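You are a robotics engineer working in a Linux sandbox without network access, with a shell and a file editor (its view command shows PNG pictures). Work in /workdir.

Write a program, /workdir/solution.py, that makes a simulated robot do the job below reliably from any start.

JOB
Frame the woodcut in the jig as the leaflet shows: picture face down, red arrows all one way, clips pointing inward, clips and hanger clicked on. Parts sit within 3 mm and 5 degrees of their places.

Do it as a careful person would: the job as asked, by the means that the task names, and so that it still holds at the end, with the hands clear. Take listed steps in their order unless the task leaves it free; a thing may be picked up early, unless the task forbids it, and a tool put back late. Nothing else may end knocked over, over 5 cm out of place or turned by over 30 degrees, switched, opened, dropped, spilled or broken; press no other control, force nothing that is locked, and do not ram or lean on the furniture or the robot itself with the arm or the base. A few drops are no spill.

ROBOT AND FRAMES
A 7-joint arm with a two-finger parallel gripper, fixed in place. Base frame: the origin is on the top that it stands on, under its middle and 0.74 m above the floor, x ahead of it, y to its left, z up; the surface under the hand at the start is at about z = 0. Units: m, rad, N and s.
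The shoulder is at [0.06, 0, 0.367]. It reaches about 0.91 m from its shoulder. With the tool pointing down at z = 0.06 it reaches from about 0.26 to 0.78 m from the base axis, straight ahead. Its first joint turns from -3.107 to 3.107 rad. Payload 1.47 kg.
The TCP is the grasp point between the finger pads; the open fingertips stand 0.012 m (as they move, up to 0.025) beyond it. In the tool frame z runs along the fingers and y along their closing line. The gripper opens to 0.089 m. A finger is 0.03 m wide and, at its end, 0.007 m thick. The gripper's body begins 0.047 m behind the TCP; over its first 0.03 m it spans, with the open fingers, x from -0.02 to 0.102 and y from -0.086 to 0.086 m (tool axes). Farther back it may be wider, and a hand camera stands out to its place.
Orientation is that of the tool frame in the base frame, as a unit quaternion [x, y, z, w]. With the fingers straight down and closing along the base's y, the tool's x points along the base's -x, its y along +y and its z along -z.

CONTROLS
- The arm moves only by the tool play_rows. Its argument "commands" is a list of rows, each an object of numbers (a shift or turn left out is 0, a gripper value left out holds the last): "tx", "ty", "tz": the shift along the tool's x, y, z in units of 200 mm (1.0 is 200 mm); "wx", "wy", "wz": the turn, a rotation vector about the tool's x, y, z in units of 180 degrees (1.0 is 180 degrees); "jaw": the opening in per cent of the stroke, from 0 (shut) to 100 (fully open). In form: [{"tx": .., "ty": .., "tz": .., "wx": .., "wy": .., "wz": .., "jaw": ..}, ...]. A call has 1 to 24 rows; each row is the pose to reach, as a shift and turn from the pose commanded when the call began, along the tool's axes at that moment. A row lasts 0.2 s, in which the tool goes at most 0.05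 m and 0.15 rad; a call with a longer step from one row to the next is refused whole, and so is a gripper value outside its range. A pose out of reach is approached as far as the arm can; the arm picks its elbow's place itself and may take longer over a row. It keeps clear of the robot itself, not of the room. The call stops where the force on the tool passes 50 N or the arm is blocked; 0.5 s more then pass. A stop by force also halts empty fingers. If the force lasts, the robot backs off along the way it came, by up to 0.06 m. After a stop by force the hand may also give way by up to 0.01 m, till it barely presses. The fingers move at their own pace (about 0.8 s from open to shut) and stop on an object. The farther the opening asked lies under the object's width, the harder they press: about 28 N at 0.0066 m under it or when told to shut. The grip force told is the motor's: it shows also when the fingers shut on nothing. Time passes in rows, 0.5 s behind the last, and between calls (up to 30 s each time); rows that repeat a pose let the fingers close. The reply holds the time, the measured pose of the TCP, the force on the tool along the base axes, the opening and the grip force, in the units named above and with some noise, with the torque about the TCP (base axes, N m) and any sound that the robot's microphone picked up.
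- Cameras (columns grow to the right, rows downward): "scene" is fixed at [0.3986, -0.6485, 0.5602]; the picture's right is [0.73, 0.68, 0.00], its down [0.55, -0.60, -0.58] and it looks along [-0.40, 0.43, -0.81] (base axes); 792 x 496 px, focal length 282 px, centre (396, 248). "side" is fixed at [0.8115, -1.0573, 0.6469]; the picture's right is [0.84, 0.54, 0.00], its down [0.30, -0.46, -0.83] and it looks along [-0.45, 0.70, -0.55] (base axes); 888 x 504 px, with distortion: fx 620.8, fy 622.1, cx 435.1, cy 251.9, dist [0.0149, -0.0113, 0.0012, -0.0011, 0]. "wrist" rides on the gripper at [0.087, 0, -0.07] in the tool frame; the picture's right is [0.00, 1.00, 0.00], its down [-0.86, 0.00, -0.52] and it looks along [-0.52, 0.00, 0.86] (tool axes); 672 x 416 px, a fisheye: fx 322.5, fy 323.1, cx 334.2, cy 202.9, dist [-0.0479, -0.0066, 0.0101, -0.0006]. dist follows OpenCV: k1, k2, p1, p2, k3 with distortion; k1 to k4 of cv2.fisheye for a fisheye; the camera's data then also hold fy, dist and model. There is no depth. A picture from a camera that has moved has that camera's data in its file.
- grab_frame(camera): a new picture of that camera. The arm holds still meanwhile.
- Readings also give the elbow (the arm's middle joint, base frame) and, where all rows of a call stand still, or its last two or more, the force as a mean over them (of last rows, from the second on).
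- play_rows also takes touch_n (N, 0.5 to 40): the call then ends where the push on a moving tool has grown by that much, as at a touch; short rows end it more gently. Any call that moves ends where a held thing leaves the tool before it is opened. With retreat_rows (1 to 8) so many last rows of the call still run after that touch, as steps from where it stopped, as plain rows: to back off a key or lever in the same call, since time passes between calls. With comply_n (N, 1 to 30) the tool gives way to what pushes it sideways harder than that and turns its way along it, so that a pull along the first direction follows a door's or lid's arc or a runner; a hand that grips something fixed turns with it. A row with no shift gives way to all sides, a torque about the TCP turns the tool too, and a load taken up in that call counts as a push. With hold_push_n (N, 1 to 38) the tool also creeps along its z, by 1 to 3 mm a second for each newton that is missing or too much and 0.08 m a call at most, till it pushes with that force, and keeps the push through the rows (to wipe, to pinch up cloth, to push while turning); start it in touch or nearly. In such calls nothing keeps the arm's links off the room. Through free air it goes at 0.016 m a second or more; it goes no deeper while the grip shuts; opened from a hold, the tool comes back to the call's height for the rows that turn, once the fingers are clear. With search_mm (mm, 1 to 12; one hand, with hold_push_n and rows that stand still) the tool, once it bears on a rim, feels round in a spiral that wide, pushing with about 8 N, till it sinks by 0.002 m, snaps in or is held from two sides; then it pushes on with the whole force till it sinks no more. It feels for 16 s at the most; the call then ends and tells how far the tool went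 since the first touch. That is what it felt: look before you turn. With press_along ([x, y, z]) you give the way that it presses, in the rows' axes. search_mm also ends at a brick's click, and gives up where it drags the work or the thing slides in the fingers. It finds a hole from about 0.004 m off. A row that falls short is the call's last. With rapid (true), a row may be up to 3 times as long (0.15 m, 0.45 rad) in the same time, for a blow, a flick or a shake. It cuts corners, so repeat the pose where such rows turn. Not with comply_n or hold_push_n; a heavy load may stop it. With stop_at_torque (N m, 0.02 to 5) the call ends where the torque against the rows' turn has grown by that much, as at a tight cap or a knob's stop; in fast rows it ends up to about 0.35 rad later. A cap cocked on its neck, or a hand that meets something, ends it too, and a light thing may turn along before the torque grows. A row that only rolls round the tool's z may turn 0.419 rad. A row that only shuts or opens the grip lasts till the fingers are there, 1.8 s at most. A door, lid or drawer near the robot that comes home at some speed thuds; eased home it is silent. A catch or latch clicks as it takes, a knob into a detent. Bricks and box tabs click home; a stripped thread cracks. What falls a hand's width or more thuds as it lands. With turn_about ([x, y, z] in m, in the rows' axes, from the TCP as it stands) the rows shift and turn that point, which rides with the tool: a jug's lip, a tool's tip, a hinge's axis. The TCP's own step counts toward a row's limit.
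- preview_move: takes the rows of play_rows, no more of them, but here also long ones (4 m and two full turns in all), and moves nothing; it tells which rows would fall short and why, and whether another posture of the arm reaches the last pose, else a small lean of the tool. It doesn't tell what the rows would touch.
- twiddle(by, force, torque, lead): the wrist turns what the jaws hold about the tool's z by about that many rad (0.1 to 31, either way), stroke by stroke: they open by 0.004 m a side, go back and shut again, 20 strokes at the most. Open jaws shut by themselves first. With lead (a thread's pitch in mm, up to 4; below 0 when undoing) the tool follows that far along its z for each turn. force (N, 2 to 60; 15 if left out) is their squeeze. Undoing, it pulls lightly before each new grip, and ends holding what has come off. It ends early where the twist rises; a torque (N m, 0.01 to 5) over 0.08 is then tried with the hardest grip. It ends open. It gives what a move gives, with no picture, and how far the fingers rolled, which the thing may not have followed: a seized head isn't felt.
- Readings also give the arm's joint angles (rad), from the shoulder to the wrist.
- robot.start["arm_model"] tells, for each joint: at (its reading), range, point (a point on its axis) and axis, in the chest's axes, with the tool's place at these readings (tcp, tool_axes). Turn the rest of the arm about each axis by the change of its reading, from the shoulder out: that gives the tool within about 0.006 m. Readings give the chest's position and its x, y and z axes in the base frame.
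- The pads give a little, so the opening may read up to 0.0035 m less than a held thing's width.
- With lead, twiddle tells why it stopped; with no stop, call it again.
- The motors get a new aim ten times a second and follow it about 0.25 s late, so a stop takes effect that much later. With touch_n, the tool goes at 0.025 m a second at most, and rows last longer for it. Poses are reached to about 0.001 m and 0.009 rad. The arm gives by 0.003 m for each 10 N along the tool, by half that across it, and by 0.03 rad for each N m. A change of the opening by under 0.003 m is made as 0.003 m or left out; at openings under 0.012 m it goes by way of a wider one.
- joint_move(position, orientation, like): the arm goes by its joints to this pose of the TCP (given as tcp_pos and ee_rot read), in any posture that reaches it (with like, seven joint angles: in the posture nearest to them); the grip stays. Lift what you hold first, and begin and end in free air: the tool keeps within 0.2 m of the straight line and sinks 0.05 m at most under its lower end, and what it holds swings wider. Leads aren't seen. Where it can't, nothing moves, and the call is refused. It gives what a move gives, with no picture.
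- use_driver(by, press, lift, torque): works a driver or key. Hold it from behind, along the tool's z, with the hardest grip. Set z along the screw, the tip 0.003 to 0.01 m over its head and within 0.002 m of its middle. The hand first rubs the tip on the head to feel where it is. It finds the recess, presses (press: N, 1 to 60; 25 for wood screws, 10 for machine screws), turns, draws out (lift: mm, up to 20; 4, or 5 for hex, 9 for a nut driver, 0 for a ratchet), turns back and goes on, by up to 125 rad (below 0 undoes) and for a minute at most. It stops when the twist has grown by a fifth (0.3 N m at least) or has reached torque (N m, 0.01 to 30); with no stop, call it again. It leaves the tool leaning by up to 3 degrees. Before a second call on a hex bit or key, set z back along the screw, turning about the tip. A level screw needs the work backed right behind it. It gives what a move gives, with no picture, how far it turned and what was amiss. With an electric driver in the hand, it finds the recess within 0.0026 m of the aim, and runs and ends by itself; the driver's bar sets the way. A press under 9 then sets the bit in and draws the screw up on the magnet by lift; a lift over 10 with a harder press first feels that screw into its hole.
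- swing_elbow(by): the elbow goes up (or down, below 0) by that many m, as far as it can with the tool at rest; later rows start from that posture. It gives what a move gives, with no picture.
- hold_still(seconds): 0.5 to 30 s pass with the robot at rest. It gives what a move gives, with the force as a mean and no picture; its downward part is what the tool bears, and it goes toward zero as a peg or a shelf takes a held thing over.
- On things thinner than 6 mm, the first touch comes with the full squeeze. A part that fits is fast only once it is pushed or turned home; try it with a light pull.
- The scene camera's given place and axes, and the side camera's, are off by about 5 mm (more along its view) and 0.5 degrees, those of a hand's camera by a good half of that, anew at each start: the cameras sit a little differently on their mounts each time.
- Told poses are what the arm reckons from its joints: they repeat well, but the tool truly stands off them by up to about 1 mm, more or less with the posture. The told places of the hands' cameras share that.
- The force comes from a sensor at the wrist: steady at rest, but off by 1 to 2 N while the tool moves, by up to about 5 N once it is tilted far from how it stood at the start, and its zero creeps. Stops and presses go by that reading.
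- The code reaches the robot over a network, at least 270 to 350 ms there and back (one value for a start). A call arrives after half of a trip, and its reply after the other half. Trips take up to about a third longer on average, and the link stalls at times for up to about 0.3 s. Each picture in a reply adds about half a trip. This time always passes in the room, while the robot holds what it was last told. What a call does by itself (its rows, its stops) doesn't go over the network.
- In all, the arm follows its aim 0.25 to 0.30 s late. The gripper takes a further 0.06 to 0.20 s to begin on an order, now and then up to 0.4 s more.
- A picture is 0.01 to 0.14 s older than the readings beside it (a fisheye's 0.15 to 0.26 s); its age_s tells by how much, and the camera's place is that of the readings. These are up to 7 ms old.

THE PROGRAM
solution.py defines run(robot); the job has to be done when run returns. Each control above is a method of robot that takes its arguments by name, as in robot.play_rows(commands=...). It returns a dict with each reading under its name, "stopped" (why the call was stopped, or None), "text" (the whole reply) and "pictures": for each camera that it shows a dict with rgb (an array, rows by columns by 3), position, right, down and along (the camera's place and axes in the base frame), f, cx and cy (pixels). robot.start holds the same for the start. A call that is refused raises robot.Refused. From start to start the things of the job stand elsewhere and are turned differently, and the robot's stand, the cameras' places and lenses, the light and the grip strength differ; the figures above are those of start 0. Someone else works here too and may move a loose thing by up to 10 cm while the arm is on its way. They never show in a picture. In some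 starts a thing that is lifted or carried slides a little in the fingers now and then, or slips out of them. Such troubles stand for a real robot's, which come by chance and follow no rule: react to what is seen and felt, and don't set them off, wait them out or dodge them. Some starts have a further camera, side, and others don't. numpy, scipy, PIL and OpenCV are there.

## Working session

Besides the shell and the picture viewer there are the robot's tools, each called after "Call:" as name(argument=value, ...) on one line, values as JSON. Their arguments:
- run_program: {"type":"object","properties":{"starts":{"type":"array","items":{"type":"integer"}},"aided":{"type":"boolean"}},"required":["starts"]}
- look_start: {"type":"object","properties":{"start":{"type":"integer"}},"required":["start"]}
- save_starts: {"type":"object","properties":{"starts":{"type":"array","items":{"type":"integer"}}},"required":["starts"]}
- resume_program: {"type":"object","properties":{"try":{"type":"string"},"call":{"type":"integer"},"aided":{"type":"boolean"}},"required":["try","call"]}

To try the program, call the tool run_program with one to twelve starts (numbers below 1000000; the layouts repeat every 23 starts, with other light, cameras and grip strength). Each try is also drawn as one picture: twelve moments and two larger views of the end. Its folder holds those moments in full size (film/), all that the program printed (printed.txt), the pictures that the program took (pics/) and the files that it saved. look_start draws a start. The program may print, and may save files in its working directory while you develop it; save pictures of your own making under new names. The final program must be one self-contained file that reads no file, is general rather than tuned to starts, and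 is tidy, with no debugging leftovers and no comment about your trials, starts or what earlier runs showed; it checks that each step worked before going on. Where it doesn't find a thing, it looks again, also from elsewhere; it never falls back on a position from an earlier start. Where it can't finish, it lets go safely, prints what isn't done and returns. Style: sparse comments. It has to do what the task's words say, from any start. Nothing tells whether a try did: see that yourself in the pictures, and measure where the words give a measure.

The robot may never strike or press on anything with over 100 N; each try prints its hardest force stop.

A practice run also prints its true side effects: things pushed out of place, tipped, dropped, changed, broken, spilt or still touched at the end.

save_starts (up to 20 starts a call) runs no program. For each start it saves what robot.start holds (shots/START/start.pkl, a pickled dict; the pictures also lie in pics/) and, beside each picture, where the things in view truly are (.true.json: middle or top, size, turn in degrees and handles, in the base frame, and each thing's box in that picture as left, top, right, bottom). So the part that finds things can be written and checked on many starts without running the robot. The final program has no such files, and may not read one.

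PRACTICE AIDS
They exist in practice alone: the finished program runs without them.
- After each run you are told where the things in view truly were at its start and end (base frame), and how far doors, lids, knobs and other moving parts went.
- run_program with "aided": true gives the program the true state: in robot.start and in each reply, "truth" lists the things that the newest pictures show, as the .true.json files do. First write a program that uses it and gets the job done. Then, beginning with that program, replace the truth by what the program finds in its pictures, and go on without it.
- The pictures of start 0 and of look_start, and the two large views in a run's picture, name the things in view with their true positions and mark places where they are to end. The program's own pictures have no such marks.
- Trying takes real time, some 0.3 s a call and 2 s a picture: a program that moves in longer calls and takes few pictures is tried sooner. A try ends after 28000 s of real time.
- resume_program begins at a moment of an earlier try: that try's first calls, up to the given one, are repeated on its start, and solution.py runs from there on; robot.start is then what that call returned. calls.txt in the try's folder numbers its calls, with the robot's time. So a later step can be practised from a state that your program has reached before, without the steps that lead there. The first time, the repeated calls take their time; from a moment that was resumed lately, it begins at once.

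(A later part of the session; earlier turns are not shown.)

```bash
cd /workdir; cat src/c_vision.py src/d_arm.py
```

```text
# Pictures

def fingertip(opening):
    """How far the fingertips stand beyond the TCP, in mm, for an opening in mm."""
    return np.sqrt(51.3 ** 2 - (opening / 2 - 10) ** 2) - 25.7


class View:
    """A picture with its camera's lens and pose."""

    def __init__(self, picture, T=None):
        self.rgb = np.asarray(picture['rgb'], np.float32)
        self.f = np.array([picture['f'], picture.get('fy', picture['f'])])
        self.centre = np.array([picture['cx'], picture['cy']])
        self.lens = picture['dist'] if picture.get('model') == 'fisheye' else None
        self.valid = np.zeros(self.rgb.shape[:2], np.uint8)
        self.valid[2:-2, 2:-2] = 1
        self.T = told_pose(picture) if T is None else T

    def bend(self, angle):
        return np.tan(angle) if self.lens is None else angle * np.polyval([*self.lens[::-1], 1], angle ** 2)

    def image_of(self, c):
        r = np.hypot(c[..., 0], c[..., 1]) + 1e-12
        angle = np.minimum(np.arctan2(r, c[..., 2]), 1.5)
        return c[..., :2] * (self.bend(angle) / r)[..., None] * self.f + self.centre

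    def project(self, points):
        return self.image_of(apply(inv(self.T), points))

    def on_plane(self, uv, z):
        p = (np.asarray(uv, float) - self.centre) / self.f
        r = norm(p, axis=-1, keepdims=True) + 1e-12
        angles = np.linspace(0, 1.4, 1400)
        angle = np.interp(r, self.bend(angles), angles)
        ray = np.concatenate([p / r * np.sin(angle), np.cos(angle)], -1) @ self.T[:3, :3].T
        return self.T[:3, 3] + ray * (z - self.T[2, 3]) / np.minimum(ray[..., 2:], -0.05)

    def sample(self, uv, image=None):
        image = self.rgb if image is None else image
        uv = np.asarray(uv, np.float32)
        mode = cv2.INTER_CUBIC if image.dtype == np.float32 else cv2.INTER_NEAREST
        out = cv2.remap(image, uv.reshape(-1, uv.shape[-2], 2), None, mode)
        return out.reshape(uv.shape[:-1] + image.shape[2:])

    @cached_property
    def edges(self):
        """How strong an edge each pixel shows across twelve directions, from 0 to 1."""
        smooth = cv2.GaussianBlur(22 * np.sqrt(self.rgb + 10), (0, 0), 0.9)
        gy, gx = np.gradient(smooth, axis=(0, 1))
        xx, xy, yy = (gx * gx).mean(2), (gx * gy).mean(2), (gy * gy).mean(2)
        c, s = disc(0, 0, 1, 24)[:12].T.astype(np.float32)[..., None, None]
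        across = np.sqrt(np.maximum(c * c * xx + 2 * c * s * xy + s * s * yy, 0))
        across = np.maximum(across - 1.5 * np.roll(across, 6, 0) - 0.5, 0)
        return across / (across + 4) * self.valid

    def outline(self, points):
        return cv2.convexHull(np.round(self.project(points)).astype(np.int32))

    def mask_hand(self, tcp, opening):
        """Rules out the fingers, the gripper's body and the corners outside the lens."""
        y, z = opening / 2, fingertip(opening)
        blocks = [grid([-15, 15], [y, y + 7], [z - 45, z]), grid([-15, 15], [y, y + 12], [z - 45, z - 18]),
                  grid([-19, 19], [y, y + 21], [z - 60, z - 40]),
                  np.r_[grid([-19, 19], [y + 2, y + 42], [z - 62]), grid([-19, 19], [15, 50], [-47])]]
        hidden = (ndimage.maximum_filter(self.rgb.max(2), 5) < 5).astype(np.uint8)
        for block in blocks:
            for side in (1, -1):
                cv2.fillConvexPoly(hidden, self.outline(apply(tcp, block * [1, side, 1] * MM)), 1)
        hidden[int(self.project(apply(tcp, [0.021, 0, -0.046]))[1]) - 24:] = 1
        self.valid[cv2.dilate(hidden, np.ones((5, 5), np.uint8)) > 0] = 0


def told_pose(picture):
    T = np.eye(4)
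    T[:3, :3] = Rotation.from_matrix(np.array([picture[k] for k in ('right', 'down', 'along')], float).T).as_matrix()
    T[:3, 3] = picture['position']
    return T


def model_edges(view, shape, T, others=()):
    """The shape's visible edge points, with their places and normals in the picture.

    T leads from the shape to the camera; others are shapes that may hide it, posed likewise."""
    seen = shape.seen_from(inv(T)[:3, 3])
    points = apply(T, shape.points)
    for other, U in others:
        seen &= ~other.hides(apply(inv(U), points), inv(U)[:3, 3])
    uv = view.image_of(points[seen])
    along = view.image_of(points[seen] + 0.2 * MM * shape.tangents[seen] @ T[:3, :3].T) - uv
    return shape.points[seen], uv, along[:, ::-1] * [1, -1] / (norm(along, axis=1, keepdims=True) + 1e-12)


def find_edges(view, uv, normals, reach):
    """Offset and strength of the picture's edge along each normal, and whether it could be seen."""
    s = np.arange(-reach - 1, reach + 1.01, 0.5)
    line, along = uv[:, None] + s[:, None] * normals[:, None], normals[:, None, ::-1] * [1, -1]
    profile = sum(view.sample(line + k * along) for k in (-0.8, 0, 0.8)) / 3
    profile = 22 * np.sqrt(np.maximum(profile, 0) + 10)
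    slope = norm(profile[:, 2:] - profile[:, :-2], axis=2) / np.sqrt(3)
    inner, s = slope[:, 1:-1], s[2:-2]
    peaks = (inner >= slope[:, :-2]) & (inner >= slope[:, 2:])
    k = np.argmax(peaks * np.minimum(inner, 25) ** 0.7 * np.exp(-0.5 * (s / (0.6 * reach)) ** 2), 1)
    rows = np.arange(len(uv))
    a, b, c = slope[rows, k], slope[rows, k + 1], slope[rows, k + 2]
    clear = view.sample(line, view.valid).min(1) > 0
    offset = s[k] + np.clip(0.25 * (a - c) / np.minimum(a - 2 * b + c, -1e-6), -0.5, 0.5)
    return offset, b * peaks[rows, k] * clear, clear


def fit_edges(items, spread, reaches):
    """Finds the parameters that lay the shapes' edges on those of the pictures.

    Each item is (view, shape, parameters -> pose in the camera, hiding shapes). Also returns
    the share of the edge points that found a match, for the direction where it is least."""
    spread = np.asarray(spread, float)
    x, free = np.zeros(len(spread)), np.flatnonzero(spread)
    nudges = np.diag(spread)[free] * 1e-3
    for reach in reaches:
        terms = []
        for view, shape, place, others in items:
            points, uv, normals = model_edges(view, shape, place(x), others)
            if len(uv):
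                slopes = [((view.image_of(apply(place(x + d), points)) - uv) * normals).sum(1) for d in nudges]
                terms.append((1e3 * np.array(slopes).T, normals, *find_edges(view, uv, normals, reach)))
        if not terms:
            return x, 0.0
        J, normals, offsets, strength, clear = (np.concatenate(column) for column in zip(*terms))
        trust, step = np.clip((strength - 3) / 12, 0, 1), np.zeros(len(free))
        for scale in (0.5, 0.5, 0.3, 0.2, 0.2, 0.2, 0.2):
            w = 4 * trust / (1 + ((offsets - J @ step) / (reach * scale)) ** 2) ** 2
            H = J.T @ (J * w[:, None]) + np.eye(len(free))
            step = np.linalg.solve(H, J.T @ (w * offsets) - x[free] / spread[free])
        x[free] += step * spread[free]
    matched = (np.abs(offsets - J @ step) < 0.7) * np.minimum(2 * trust, 1)
    facing = (normals @ disc(0, 0, 1, 24)[:12].T) ** 4
    return x, (matched @ facing / np.maximum(clear @ facing + 1, 0.25 * facing.sum(0))).min()


FLAT = (3 * MM, 3 * MM, 0, 0, 0, 5 * DEG)


def fit_pose(views, shape, T, spread=FLAT, reaches=(6, 4, 3, 2, 1.5), others=()):
    """Refines the pose of a shape in the base frame; returns it with the share of matched edges."""
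    def item(view):
        camera = inv(view.T)
        return view, shape, lambda x: camera @ T @ screw(x), [(s, camera @ U) for s, U in others]

    x, match = fit_edges([item(view) for view in views], spread, reaches)
    return T @ screw(x), match


def sweep(view, shape, poses, shifts, others=()):
    """Tries each pose with each shift along its own axes; returns the best of each, best first."""
    camera, found = inv(view.T), []
    height, width = view.valid.shape
    for T in poses:
        points, uv, normals = model_edges(view, shape, camera @ T, [(s, camera @ U) for s, U in others])
        if len(uv) > 10:
            some = slice(None, None, 1 + len(uv) // 150)
            points, uv, normals = points[some], uv[some], normals[some]
            slopes = np.array([view.project(apply(T, points + step)) - uv for step in np.eye(3) * MM]) / MM
            u, v = np.round(uv + np.tensordot(shifts, slopes, 1)).astype(int).T
            way = np.round(np.arctan2(normals[:, 1:], normals[:, :1]) / (15 * DEG)).astype(int) % 12
            scores = view.edges[way, v.clip(0, height - 1), u.clip(0, width - 1)].mean(0)
            found.append((scores.max(), T @ pose(*shifts[scores.argmax()])))
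    return sorted(found, key=lambda item: -item[0])


def locate(view, shape, T, reach=10, turn=8, others=(), spread=FLAT):
    """Searches within so many mm and degrees of a pose; returns the best fit and its match."""
    pixel = norm(view.T[:3, 3] - T[:3, 3]) / view.f[0]
    steps = np.linspace(-reach, reach, 2 * int(reach * MM / pixel / 1.3) + 3) * MM
    angles = np.linspace(-turn, turn, 2 * int(turn * DEG * shape.radius / pixel / 2.5) + 3)
    rough = sweep(view, shape, [T @ shift(yaw=a) for a in angles], grid(steps, steps, [0]), others)
    fits = [fit_pose([view], shape, U, spread, (3, 2, 2, 1.5), others) for _, U in rough[:2]]
    return max(fits, key=lambda fit: fit[1], default=(T, 0.0))


# The arm

STROKE = 88.7


class Chain:
    """The arm's kinematics, for many postures at once."""

    def __init__(self, start):
        model, chest, origin = start['arm_model'], np.array(start['chest axes']).T, start['chest position']
        self.at = np.array(model['at'])
        self.low, self.high = (np.array(model['range']) + [0.1, -0.1]).T
        self.low[3] = 0.72  # the elbow stays a little bent
        self.points = np.array(model['point']) @ chest.T + origin
        axes = np.array(model['axis']) @ chest.T
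        self.axes = axes / norm(axes, axis=1, keepdims=True)
        self.cross = np.array([np.cross(np.eye(3), a) for a in self.axes])
        self.tool = np.eye(4)
        self.tool[:3, :3] = Rotation.from_matrix(chest @ np.array(model['tool_axes']).T).as_matrix()
        self.tool[:3, 3] = chest @ model['tcp'] + origin

    def forward(self, q):
        """The tool's pose, and a point on each joint's axis with its direction."""
        d = (np.asarray(q) - self.at)[..., None, None]
        R = np.eye(3) + np.sin(d) * self.cross + (1 - np.cos(d)) * (self.cross @ self.cross)
        G = np.zeros(R.shape[:-2] + (4, 4))
        G[..., :3, :3], G[..., :3, 3], G[..., 3, 3] = R, self.points - (R @ self.points[..., None])[..., 0], 1
        for k in range(1, 7):
            G[..., k, :, :] = G[..., k - 1, :, :] @ G[..., k, :, :]
        points = (G[..., :3, :3] @ self.points[..., None])[..., 0] + G[..., :3, 3]
        return G[..., 6, :, :] @ self.tool, points, (G[..., :3, :3] @ self.axes[..., None])[..., 0]

    def solve(self, T, q, rounds=30):
        """Joint angles near q for the poses T, and by how much they miss."""
        q = np.array(q, float)
        for _ in range(rounds):
            E, points, axes = self.forward(q)
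            turn = Rotation.from_matrix(T[..., :3, :3] @ E[..., :3, :3].swapaxes(-1, -2)).as_rotvec()
            miss = np.concatenate([T[..., :3, 3] - E[..., :3, 3], 0.3 * turn], -1)
            if np.abs(miss).max() < 1e-5:
                break
            ease = np.where((q <= self.low) | (q >= self.high), 0.01, 1) * [1, 1, 0.15, 1, 1, 1, 1]
            J = np.concatenate([np.cross(axes, E[..., None, :3, 3] - points), 0.3 * axes], -1) * ease[..., None]
            step = ease * (J @ np.linalg.solve(J.swapaxes(-1, -2) @ J + 1e-5 * np.eye(6), miss[..., None]))[..., 0]
            q = np.clip(q + step / np.maximum(1, np.abs(step).max(-1, keepdims=True) / 0.4), self.low, self.high)
        return q, norm(miss, axis=-1)

    def postures(self, T):
        """Postures with the elbow up that reach a pose."""
        wrist = apply(T, [0, 0, -0.247]) - self.points[0]
        seeds = [[np.arctan2(wrist[1], wrist[0]), 0.5, 0, 2, 0, 0.65, spin] for spin in (-2, 0, 2)]
        q, miss = self.solve(np.tile(T, (3, 1, 1)), seeds)
        return q[miss < 3e-4]


class Arm:
    """Moves the hand and keeps track of the pose last commanded, which rows are counted from."""

    def __init__(self, robot):
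        self.robot, self.state = robot, robot.start
        self.chain = Chain(robot.start)
        self.aim = self.tcp

    @property
    def tcp(self):
        T = pose(*self.state['tcp_pos'])
        T[:3, :3] = Rotation.from_quat(self.state['ee_rot']).as_matrix()
        return T

    @property
    def opening(self):
        return self.state['opening'] / MM

    @property
    def joints(self):
        return np.array(self.state['joint angles'])

    @property
    def force(self):
        return np.array(self.state['contact_force'])

    def follow(self, poses, step=20, opening=None, **options):
        """Goes through the poses in steps of so many mm; returns why it stopped early, if it did."""
        path = [T for A, B in zip([self.aim, *poses], poses) for T in between(A, B, step * MM)]
        for first in range(0, len(path), 22):
            part = path[first:first + 22]
            steps = [unscrew(inv(self.aim) @ T) / [0.2, 0.2, 0.2, np.pi, np.pi, np.pi] for T in part]
            rows = [dict(zip(('tx', 'ty', 'tz', 'wx', 'wy', 'wz'), step.tolist())) for step in steps]
            if opening is not None:
                rows[0]['jaw'] = float(np.clip(100 * opening / STROKE, 0, 100))
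            self.state = self.robot.play_rows(commands=rows, **options)
            if 'hold_push_n' in options or 'comply_n' in options:
                self.aim = self.tcp @ pose(*(-self.force @ self.tcp[:3, :3] * [0.15, 0.15, 0.3] * MM))
            elif 'left the tool' in (self.state['stopped'] or ''):
                self.aim = self.tcp
            elif self.state['stopped']:
                ends = [self.aim @ screw(-5 * unscrew(inv(self.aim) @ part[0])), self.aim] + part
                way = [T for A, B in zip(ends, ends[1:]) for T in between(A, B, 0.1 * MM, 0.002)]
                self.aim = min(way, key=lambda T: norm(unscrew(inv(T) @ self.tcp) * [1, 1, 1, 0.1, 0.1, 0.1]))
            else:
                self.aim = part[-1]
            if self.state['stopped']:
                return self.state['stopped']
        return None

    def move(self, T, step=20, opening=None, **options):
        return self.follow([T], step, opening, **options)

    def jaws(self, opening):
        self.move(self.aim, opening=opening)

    def rest(self):
        self.state = self.robot.hold_still(seconds=0.5)

    def swing(self, T, q):
        quaternion = Rotation.from_matrix(T[:3, :3]).as_quat()
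        self.state = self.robot.joint_move(position=T[:3, 3].tolist(), orientation=quaternion.tolist(), like=q.tolist())
        self.aim = self.tcp if self.state['stopped'] else T
        return self.state['stopped']
```

```bash
cd /workdir; cat src/e_finding.py src/f_room.py src/g_looking.py
```

```text
# Finding things

def tones(rgb):
    """Lightness, redness (red over green) and yellowness (green over blue), as logarithms."""
    r, g, b = np.moveaxis(np.log(np.maximum(rgb, 0) + 8), -1, 0)
    return np.stack([(r + g + b) / 3, r - g, g - b], -1)


def ramp(x, low, high):
    return np.clip((x - low) / (high - low), 0, 1)


def likeness(kind, tone):
    """How much each cell of a plan looks like the stuff of a part; tones are relative to the table's."""
    light, red, yellow = np.moveaxis(tone, -1, 0)
    around = cv2.medianBlur(np.uint8(255 * ramp(light, -2, 1)), 25) / 85 - 2
    plain = ramp(np.abs(red) + np.abs(yellow), 0.2, 0.1)
    cream = ramp(yellow, 0.02, 0.06) * ramp(yellow, 0.3, 0.2) * ramp(red, 0.14, 0.1)
    if kind == 'jig':
        return ramp(yellow, 0.07, 0.17) * (yellow > red) * (light > -0.3)
    if 'rail' in kind:
        return ramp(red, 0.08, 0.18) * ramp(red - yellow, -0.06, 0) * ramp(light, 0, -0.15)
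    return {'key': cream * ramp(light - around, 0.03, 0.18),
            'clip': ramp(yellow - 1.8 * np.abs(red), 0.04, 0.2),
            'backing': ramp(yellow, 0.24, 0.32) * ramp(red, 0.1, 0.17),
            'mount': ramp(red, -0.05, -0.13),
            'card': np.maximum(cream * ramp(light, -0.1, 0.1), ramp(red - yellow, 0.02, 0.1) * ramp(light, -0.7, -0.4)),
            'pane': ramp(light, -0.2, 0.3) * ramp(red, -0.1, -0.04) * ramp(red, 0.25, 0.15),
            'hanger': plain * ramp(np.abs(light - around), 0.05, 0.3)}[kind]


def patches(view, kind, half, centre, span, inside):
    """Where a rectangle of that half size stands out in the part's colours: (score, pose), best first."""
    cell = span / 150
    steps = np.arange(-150, 151) * cell
    points = (grid(steps, steps, [0]) + centre).reshape(301, 301, 3)
    uv = view.project(points)
    seen = (view.sample(uv, view.valid) > 0) & inside(points) & (np.hypot(steps, steps[:, None]) < span)
    if seen.sum() < 1000:
        return []
    tone = tones(view.sample(uv))
    tone = (tone - np.median(tone[seen], 0)) * seen[..., None]
    evidence = likeness(kind, tone)
    evidence = np.where(seen, evidence, np.median(evidence[seen])).astype(np.float32)
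    rim_width = max(15 * MM, 4 * cell)
    n = int((norm(half) + 1.4 * rim_width) / cell)
    offsets = grid(np.arange(-n, n + 1), np.arange(-n, n + 1), [0]) * cell
    yaws, scores = np.arange(0, np.pi, min(0.6, 6 * MM / half[0])), []
    for yaw in yaws:
        beyond = (np.abs(apply(pose(yaw=-yaw), offsets)[:, :2]) - half).max(1).reshape(2 * n + 1, -1)
        body, rim = beyond < 0, (beyond > 4 * MM) & (beyond < rim_width)
        scores.append(cv2.filter2D(evidence, -1, np.float32(body / body.sum() - rim / rim.sum())))
    best, turn = np.max(scores, 0) * seen, np.argmax(scores, 0)
    peaks = np.argwhere((best > 0.1) & (best == ndimage.maximum_filter(best, 1 + int(25 * MM / cell))))
    return sorted(((best[i, j], pose(*points[i, j, :2], 0, yaws[turn[i, j]])) for i, j in peaks), key=lambda p: -p[0])


def redness(view, T, xs, ys):
    return np.percentile(tones(view.sample(view.project(apply(T, grid(xs, ys, [0]) * MM))))[:, 1], 93)


def find_jig(view):
    """The pose of the large pale board, turned by its red arrow, or None."""
    found = patches(view, 'jig', np.array([124, 79]) * MM, [0, 0, 9 * MM], 0.83, lambda points: True)
    if not found or found[0][0] < 0.6:
        return None
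    return max((found[0][1] @ shift(0, 0, 9, yaw) for yaw in (0, 180)),
               key=lambda T: redness(view, T, np.arange(-12, 13, 2), np.arange(56, 78, 2)))


def detect(view, kind, inside):
    """All parts of a kind that a picture shows: (pose, match)."""
    shape, found = SHAPES[kind], []
    low, high = shape.corners.min(0), shape.corners.max(0)
    half, middle = (high - low)[:2] / 2, (high + low) / 2
    levels = (RACK, 0) if kind in SHEETS else (0,)
    centre = [*view.T[:2, 3], levels[0] * MM + 0.7 * high[2]]
    for score, T in patches(view, kind, half, centre, 1.3 * view.T[2, 3], inside)[:6]:
        turns = np.arange(0, 360, 15) if shape.radius < 25 * MM else [a + b for a in (0, 180) for b in range(-4, 5, 2)]
        poses = [T @ shift(0, 0, z, a) @ pose(*-middle[:2]) for a in turns for z in levels]
        steps = np.arange(-7, 8) * view.T[2, 3] / 230
        rough = sweep(view, shape, poses, grid(steps, steps, [0]))
        fits = [fit_pose([view], shape, U, FLAT, (3, 2, 2, 1.5)) for _, U in rough[:3]]
        if fits:
            found.append((*max(fits, key=lambda fit: fit[1]), score))
    return found


# Free space

def block(x0, x1, y0, y1, z0, z1):
    """A box given in mm, as the map that takes the cube of corners +-1 onto it."""
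    half = np.abs([x1 - x0, y1 - y0, z1 - z0]) * MM / 2
    return shift((x0 + x1) / 2, (y0 + y1) / 2, (z0 + z1) / 2) @ np.diag([*half, 1])


def blocks_of(shape):
    return np.array([block(*np.r_[np.c_[o.min(0), o.max(0)].ravel(), z0, z1] / MM) for o, z0, z1 in shape.prisms])


def hand_blocks(opening):
    y, z = opening / 2, fingertip(opening)
    finger = [(-15, 15, y, y + 8, z - 14, z), (-15, 15, y, y + 13, z - 38, z - 14),
              (-20, 20, y, y + 22, z - 58, z - 38), (-21, 21, 10, y + 44, -62, z - 58)]
    body = [(-24, 24, -55, 55, -100, -43), (-41, 41, -55, 55, -190, -100), (-58, -24, -28, 28, -118, -72),
            (20, 110, -28, 28, -105, -52)]
    return np.array([shift(yaw=a) @ block(*b) for b in finger for a in (0, 180)] + [block(*b) for b in body])


def gaps(A, B):
    """Lower bounds on the distances between pairs of boxes."""
    edges = np.concatenate([A[:, :3, :3], B[:, :3, :3]], 2)
    faces = (edges / norm(edges, axis=1, keepdims=True)).swapaxes(1, 2)
    axes = np.concatenate([faces, np.cross(faces[:, :3, None], faces[:, None, 3:]).reshape(-1, 9, 3)], 1)
    gap, size = np.abs(axes @ (A - B)[:, :3, 3:])[..., 0] - np.abs(axes @ edges).sum(2), norm(axes, axis=2)
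    return np.where(size > 0.01, gap / np.maximum(size, 0.01), -1).max(1)


def distances(moving, fixed, far):
    """For each row of moving boxes, the distance to the nearest fixed one in mm, up to far."""
    extents = np.abs(moving[..., None, :3, :3]).sum(-1) + np.abs(fixed[:, :3, :3]).sum(-1)
    i, j, k = np.nonzero((np.abs(moving[..., None, :3, 3] - fixed[:, :3, 3]) - extents).max(-1) < far * MM)
    least = np.full(len(moving), float(far))
    np.minimum.at(least, i, gaps(moving[i, j], fixed[k]) / MM)
    return least


TABLE = block(-2000, 2000, -2000, 2000, -200, -4)
STAND = [block(-144, 144, -133, 222, 76, 106), block(-110, -50, 140, 200, 0, 900)]
COLUMN = block(-10, 130, -70, 70, 100, 450)
LEAFLET = shift(0, 190, -9) @ roll(60) @ block(-214, 214, -5, 312, -160, 3)


class Thing:
    def __init__(self, kind, T):
        self.kind, self.T, self.shape, self.fitted = kind, T, SHAPES[kind], False


class Mover(Arm):
    """Takes the hand, and what it holds, round everything that is known to stand on the table."""

    def __init__(self, robot):
        super().__init__(robot)
        self.furniture, self.things, self.held, self.hold = [], [], None, None

    def obstacles(self):
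        loose = [b for thing in self.things if thing is not self.held for b in thing.T @ blocks_of(thing.shape)]
        return np.array([TABLE, *STAND, *self.furniture, *loose])

    def load(self, opening, hold):
        return hand_blocks(opening) if hold is None else np.r_[hand_blocks(opening), hold @ blocks_of(self.held.shape)]

    def hand_room(self, poses, opening, hold=None):
        """The hand's distance from everything, in mm; with hold, that of the held thing too."""
        return distances(np.array(poses)[:, None] @ self.load(opening, hold), np.r_[self.obstacles(), [COLUMN]], 30)

    def arm_room(self, q):
        """The same for the forearm and wrist, taken as a row of balls."""
        joints = self.chain.forward(q)[1]
        elbow, wrist, flange = joints[:, 3], joints[:, 5], joints[:, 6]
        balls = np.tile(block(-1, 1, -1, 1, -1, 1), (len(q), 8, 1, 1))
        balls[..., :3, 3] = np.stack([*np.linspace(elbow, wrist, 6), (wrist + flange) / 2, flange], 1)
        return distances(balls, self.obstacles(), 100) - 66

    def posture(self, poses):
        """The best posture at the first pose from which the arm can go on through the others."""
        def strain(q):
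            near_limits = np.clip(0.4 - np.minimum(q - self.chain.low, self.chain.high - q), 0, None)[[0, 4, 5, 6]]
            return abs(q[2]) + 0.2 * abs(q[4]) + 2 * near_limits.sum() + 0.03 * norm(q - self.joints)

        for q in sorted(self.chain.postures(poses[0]), key=strain):
            way = [q]
            for T in poses[1:]:
                way.append(self.chain.solve(T[None], way[-1][None])[0][0])
            way = np.array(way)
            reached = np.abs(self.chain.forward(way)[0] - poses).max() < 1e-3
            if reached and np.abs(way[:, 2]).max() < 0.7 and self.arm_room(way).min() > 5:
                return q, strain(q)
        return None, np.inf

    def raised(self, q, height):
        T = self.chain.forward(q)[0]
        T[2, 3] = max(T[2, 3], height * MM)
        return self.chain.solve(T[None], q[None], 12)[0][0]

    def is_free(self, a, b):
        """Whether the way between two postures keeps a margin, which may be less near its ends."""
        q = np.linspace(a, b, 4 + int(np.abs(b - a) @ [40, 40, 20, 30, 15, 15, 8]))
        poses = self.chain.forward(q)[0]
        room = np.minimum(self.hand_room(poses, self.opening, self.hold), self.arm_room(q))
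        away = norm(poses[:, None, :3, 3] - poses[[0, -1], :3, 3], axis=2) / MM
        needed = np.minimum(22, (room[[0, -1]] - 1 + 0.3 * np.maximum(away - 100, 0)).min(1))
        heights = (poses[:, None] @ self.load(self.opening, self.hold))[..., 2, :]
        lowest = (heights[..., 3] - np.abs(heights[..., :3]).sum(2)).min(1) / MM
        return np.all(room >= needed) and lowest.min() > min(45, lowest[0] - 1, lowest[-1] - 1)

    def travel(self, T, q=None):
        """Goes through free air to a pose, rising as far as it takes."""
        q = self.posture([T])[0] if q is None else q
        if q is None:
            raise Trouble('a pose is out of reach')
        for height in (0, 110, 160, 220, 290, 360, 440):
            stops = [self.joints, self.raised(self.joints, height), self.raised(q, height), q]
            legs = [(a, b) for a, b in zip(stops, stops[1:]) if np.abs(a - b).max() > 0.003]
            if all(self.is_free(a, b) for a, b in legs):
                break
        else:
            raise Trouble('there is no free way')
        while legs:
            a, b = legs.pop(0)
            A, middle, B = self.chain.forward([a, (a + b) / 2, b])[0]
            bulge = (middle - (A + B) / 2)[:3, 3]
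            if norm(bulge) > 0.09 or middle[2, 3] < min(A[2, 3], B[2, 3]) - 0.02:
                legs[:0] = [(a, (a + b) / 2), ((a + b) / 2, b)]
            elif self.swing(B if legs else T, b):
                raise Trouble('the arm was stopped on its way')


# Looking

def tips(opening):
    """The hand's pose, fingers down, relative to the middle between its fingertips."""
    return hand() @ shift(z=-fingertip(opening))


class Looker(Mover):
    """Adds the hand's camera, which it calibrates on the jig."""

    def __init__(self, robot):
        super().__init__(robot)
        self.mount = inv(self.tcp) @ told_pose(robot.start['pictures']['wrist'])
        self.offset, self.trim, self.jig, self.screens = np.eye(4), np.eye(4), None, [STAND[0]]

    def look(self):
        self.rest()
        picture = self.robot.grab_frame(camera='wrist')['pictures']['wrist']
        view = View(picture, self.offset @ told_pose(picture) @ self.trim)
        view.tcp, view.reading = view.T @ inv(self.mount), self.tcp
        view.mask_hand(view.tcp, self.opening)
        return view

    def views_of_room(self):
        yield View(self.robot.start['pictures']['scene'])
        yield self.look()
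        self.move(lifted(self.aim, max(0, 370 - self.aim[2, 3] / MM)))
        for bearing in (0, -45, 45, -90, 90):
            self.travel(shift(yaw=bearing) @ shift(480, 0, 370, 45) @ hand())
            yield self.look()

    def find_and_calibrate(self):
        for view in self.views_of_room():
            self.jig = find_jig(view)
            if self.jig is not None and self.calibrate():
                return
        raise Trouble('the jig was not found')

    def note_jig(self, T):
        self.jig = T
        self.furniture = [T @ LEAFLET, *(T @ blocks_of(JIG))]

    def calibrate(self):
        """Fits the camera's place on the hand and the jig's pose to pictures from several sides."""
        def fit(free, reaches):
            spread = np.r_[[3 * MM] * 3, 0.006, 0.006, 0, 5 * MM, 5 * MM, 0, 0, 0, 0.02] * free
            x, match = fit_edges([(v, JIG, lambda x, v=v: inv(v.tcp @ screw(x[:6]) @ mount) @ jig @ screw(x[6:]), ())
                                  for v in views], spread, reaches)
            return screw(x[:6]) @ mount, jig @ screw(x[6:]), match

        jig, views = self.jig, []
        self.note_jig(jig)
        self.jaws(STROKE)
        for place in ((20, 0, 130, 0), (0, 20, 130, 90), (-20, 0, 130, 180), (0, 0, 70, 180)):
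            self.travel(jig @ shift(*place) @ hand())
            views.append(self.look())
            if len(views) == 1:
                jig = locate(views[0], JIG, jig, 20, 4)[0]
        opening = self.opening
        # The told places of the camera and of the tool differ by a constant in the base frame.
        A = np.vstack([np.c_[v.reading[:3, :3], np.eye(3, 2)] for v in views])
        c = np.linalg.lstsq(A, np.concatenate([(v.T - v.reading)[:3, 3] for v in views]), rcond=None)[0]
        told, offset = pose(*c[:3]), pose(*-c[3:])
        told[:3, :3] = Rotation.from_matrix([v.reading[:3, :3].T @ v.T[:3, :3] for v in views]).mean().as_matrix()
        for view in views:
            view.tcp = offset @ view.T @ inv(told)
        mount = told
        mount, jig, match = fit(1, (14, 14, 10, 10, 7, 5, 3, 2))
        print('match', match)
        if match < 0.4:
            return False
        self.move(jig @ shift(0, 0, 10, 180) @ tips(0), opening=0)
        self.jaws(0)
        if not self.move(lifted(self.aim, -18), 2, touch_n=3):
            return False
        jig[2, 3] = self.tcp[2, 3] - fingertip(0) * MM
        self.move(lifted(self.aim, 60))
        mount, jig, _ = fit(1, (3, 2))
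        # Only the fingers show how the camera is turned about the tool's axis.
        bare = [View({**self.robot.start['pictures']['wrist'], 'rgb': v.rgb}) for v in views]
        x, _ = fit_edges([(v, FINGER, lambda x, k=k: inv(mount) @ pose(x[0], x[1] + k * x[2], x[3], x[4])
                           @ shift(0, k * opening / 2, fingertip(opening), 90 - 90 * k), ())
                          for v in bare for k in (1, -1)], [MM] * 4 + [0.01], (4, 3, 2, 1.5))
        mount, jig = pose(yaw=-x[4]) @ mount, jig @ pose(yaw=x[4])
        self.mount, jig, match = fit(1, (4, 3, 2, 1.5))
        print('cal', match, x * 1000, six(inv(told) @ self.mount), six(inv(self.jig) @ jig))
        self.offset, self.trim = offset, inv(told) @ self.mount
        self.note_jig(jig)
        return True

    def on_table(self, points):
        x, y, _ = np.moveaxis(apply(inv(self.jig), points) / MM, -1, 0)
        return (np.abs(x) < 590) & (y > -395) & (y < np.where(np.abs(x) < 215, 190, 300))

    def viewpoints(self, height, focus=None):
        """Takes the camera to one place after another, each time where it sees most that is new."""
        cells = grid(np.arange(-900, 900, 20), np.arange(-900, 900, 20), [0]) * MM
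        reach = norm(cells - self.chain.points[0] * [1, 1, 0], axis=1)
        cells = cells[self.on_table(cells) & (reach < 0.88) & (np.abs(cells[:, :2] - [0, 0.045]) > [0.14, 0.175]).any(1)]
        worth = np.exp(-norm(cells - (self.jig if focus is None else focus)[:3, 3], axis=1) / (0.25 if focus is None else 0.06))
        spots = [p for p in grid(np.arange(-720, 721, 80), np.arange(-720, 721, 80), np.arange(0, 360, 45))
                 if 280 < norm(p[:2] - [60, 0]) < 690 and self.on_table([*p[:2] * MM, 0])]
        poses = np.array([shift(x, y, height, yaw) @ hand() for x, y, yaw in spots])
        poses = poses[self.hand_room(poses, self.opening) > 25]
        rays = np.array([apply(inv(T @ self.mount), cells) for T in poses])
        x, y, z = np.moveaxis(rays, -1, 0)
        shown = (np.abs(x) < 0.8 * z) & (y > -0.58 * z) & (y < 0.03 * z)
        unseen = np.ones(len(cells), bool)
        while (shown & unseen).sum(1).max() > 8:
            best = np.argmax(shown @ (worth * unseen))
            q, strain = self.posture([poses[best]])
            if strain < 1:
                self.travel(poses[best], q)
                unseen &= ~shown[best]
                yield self.look()
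            shown[best] = False
```

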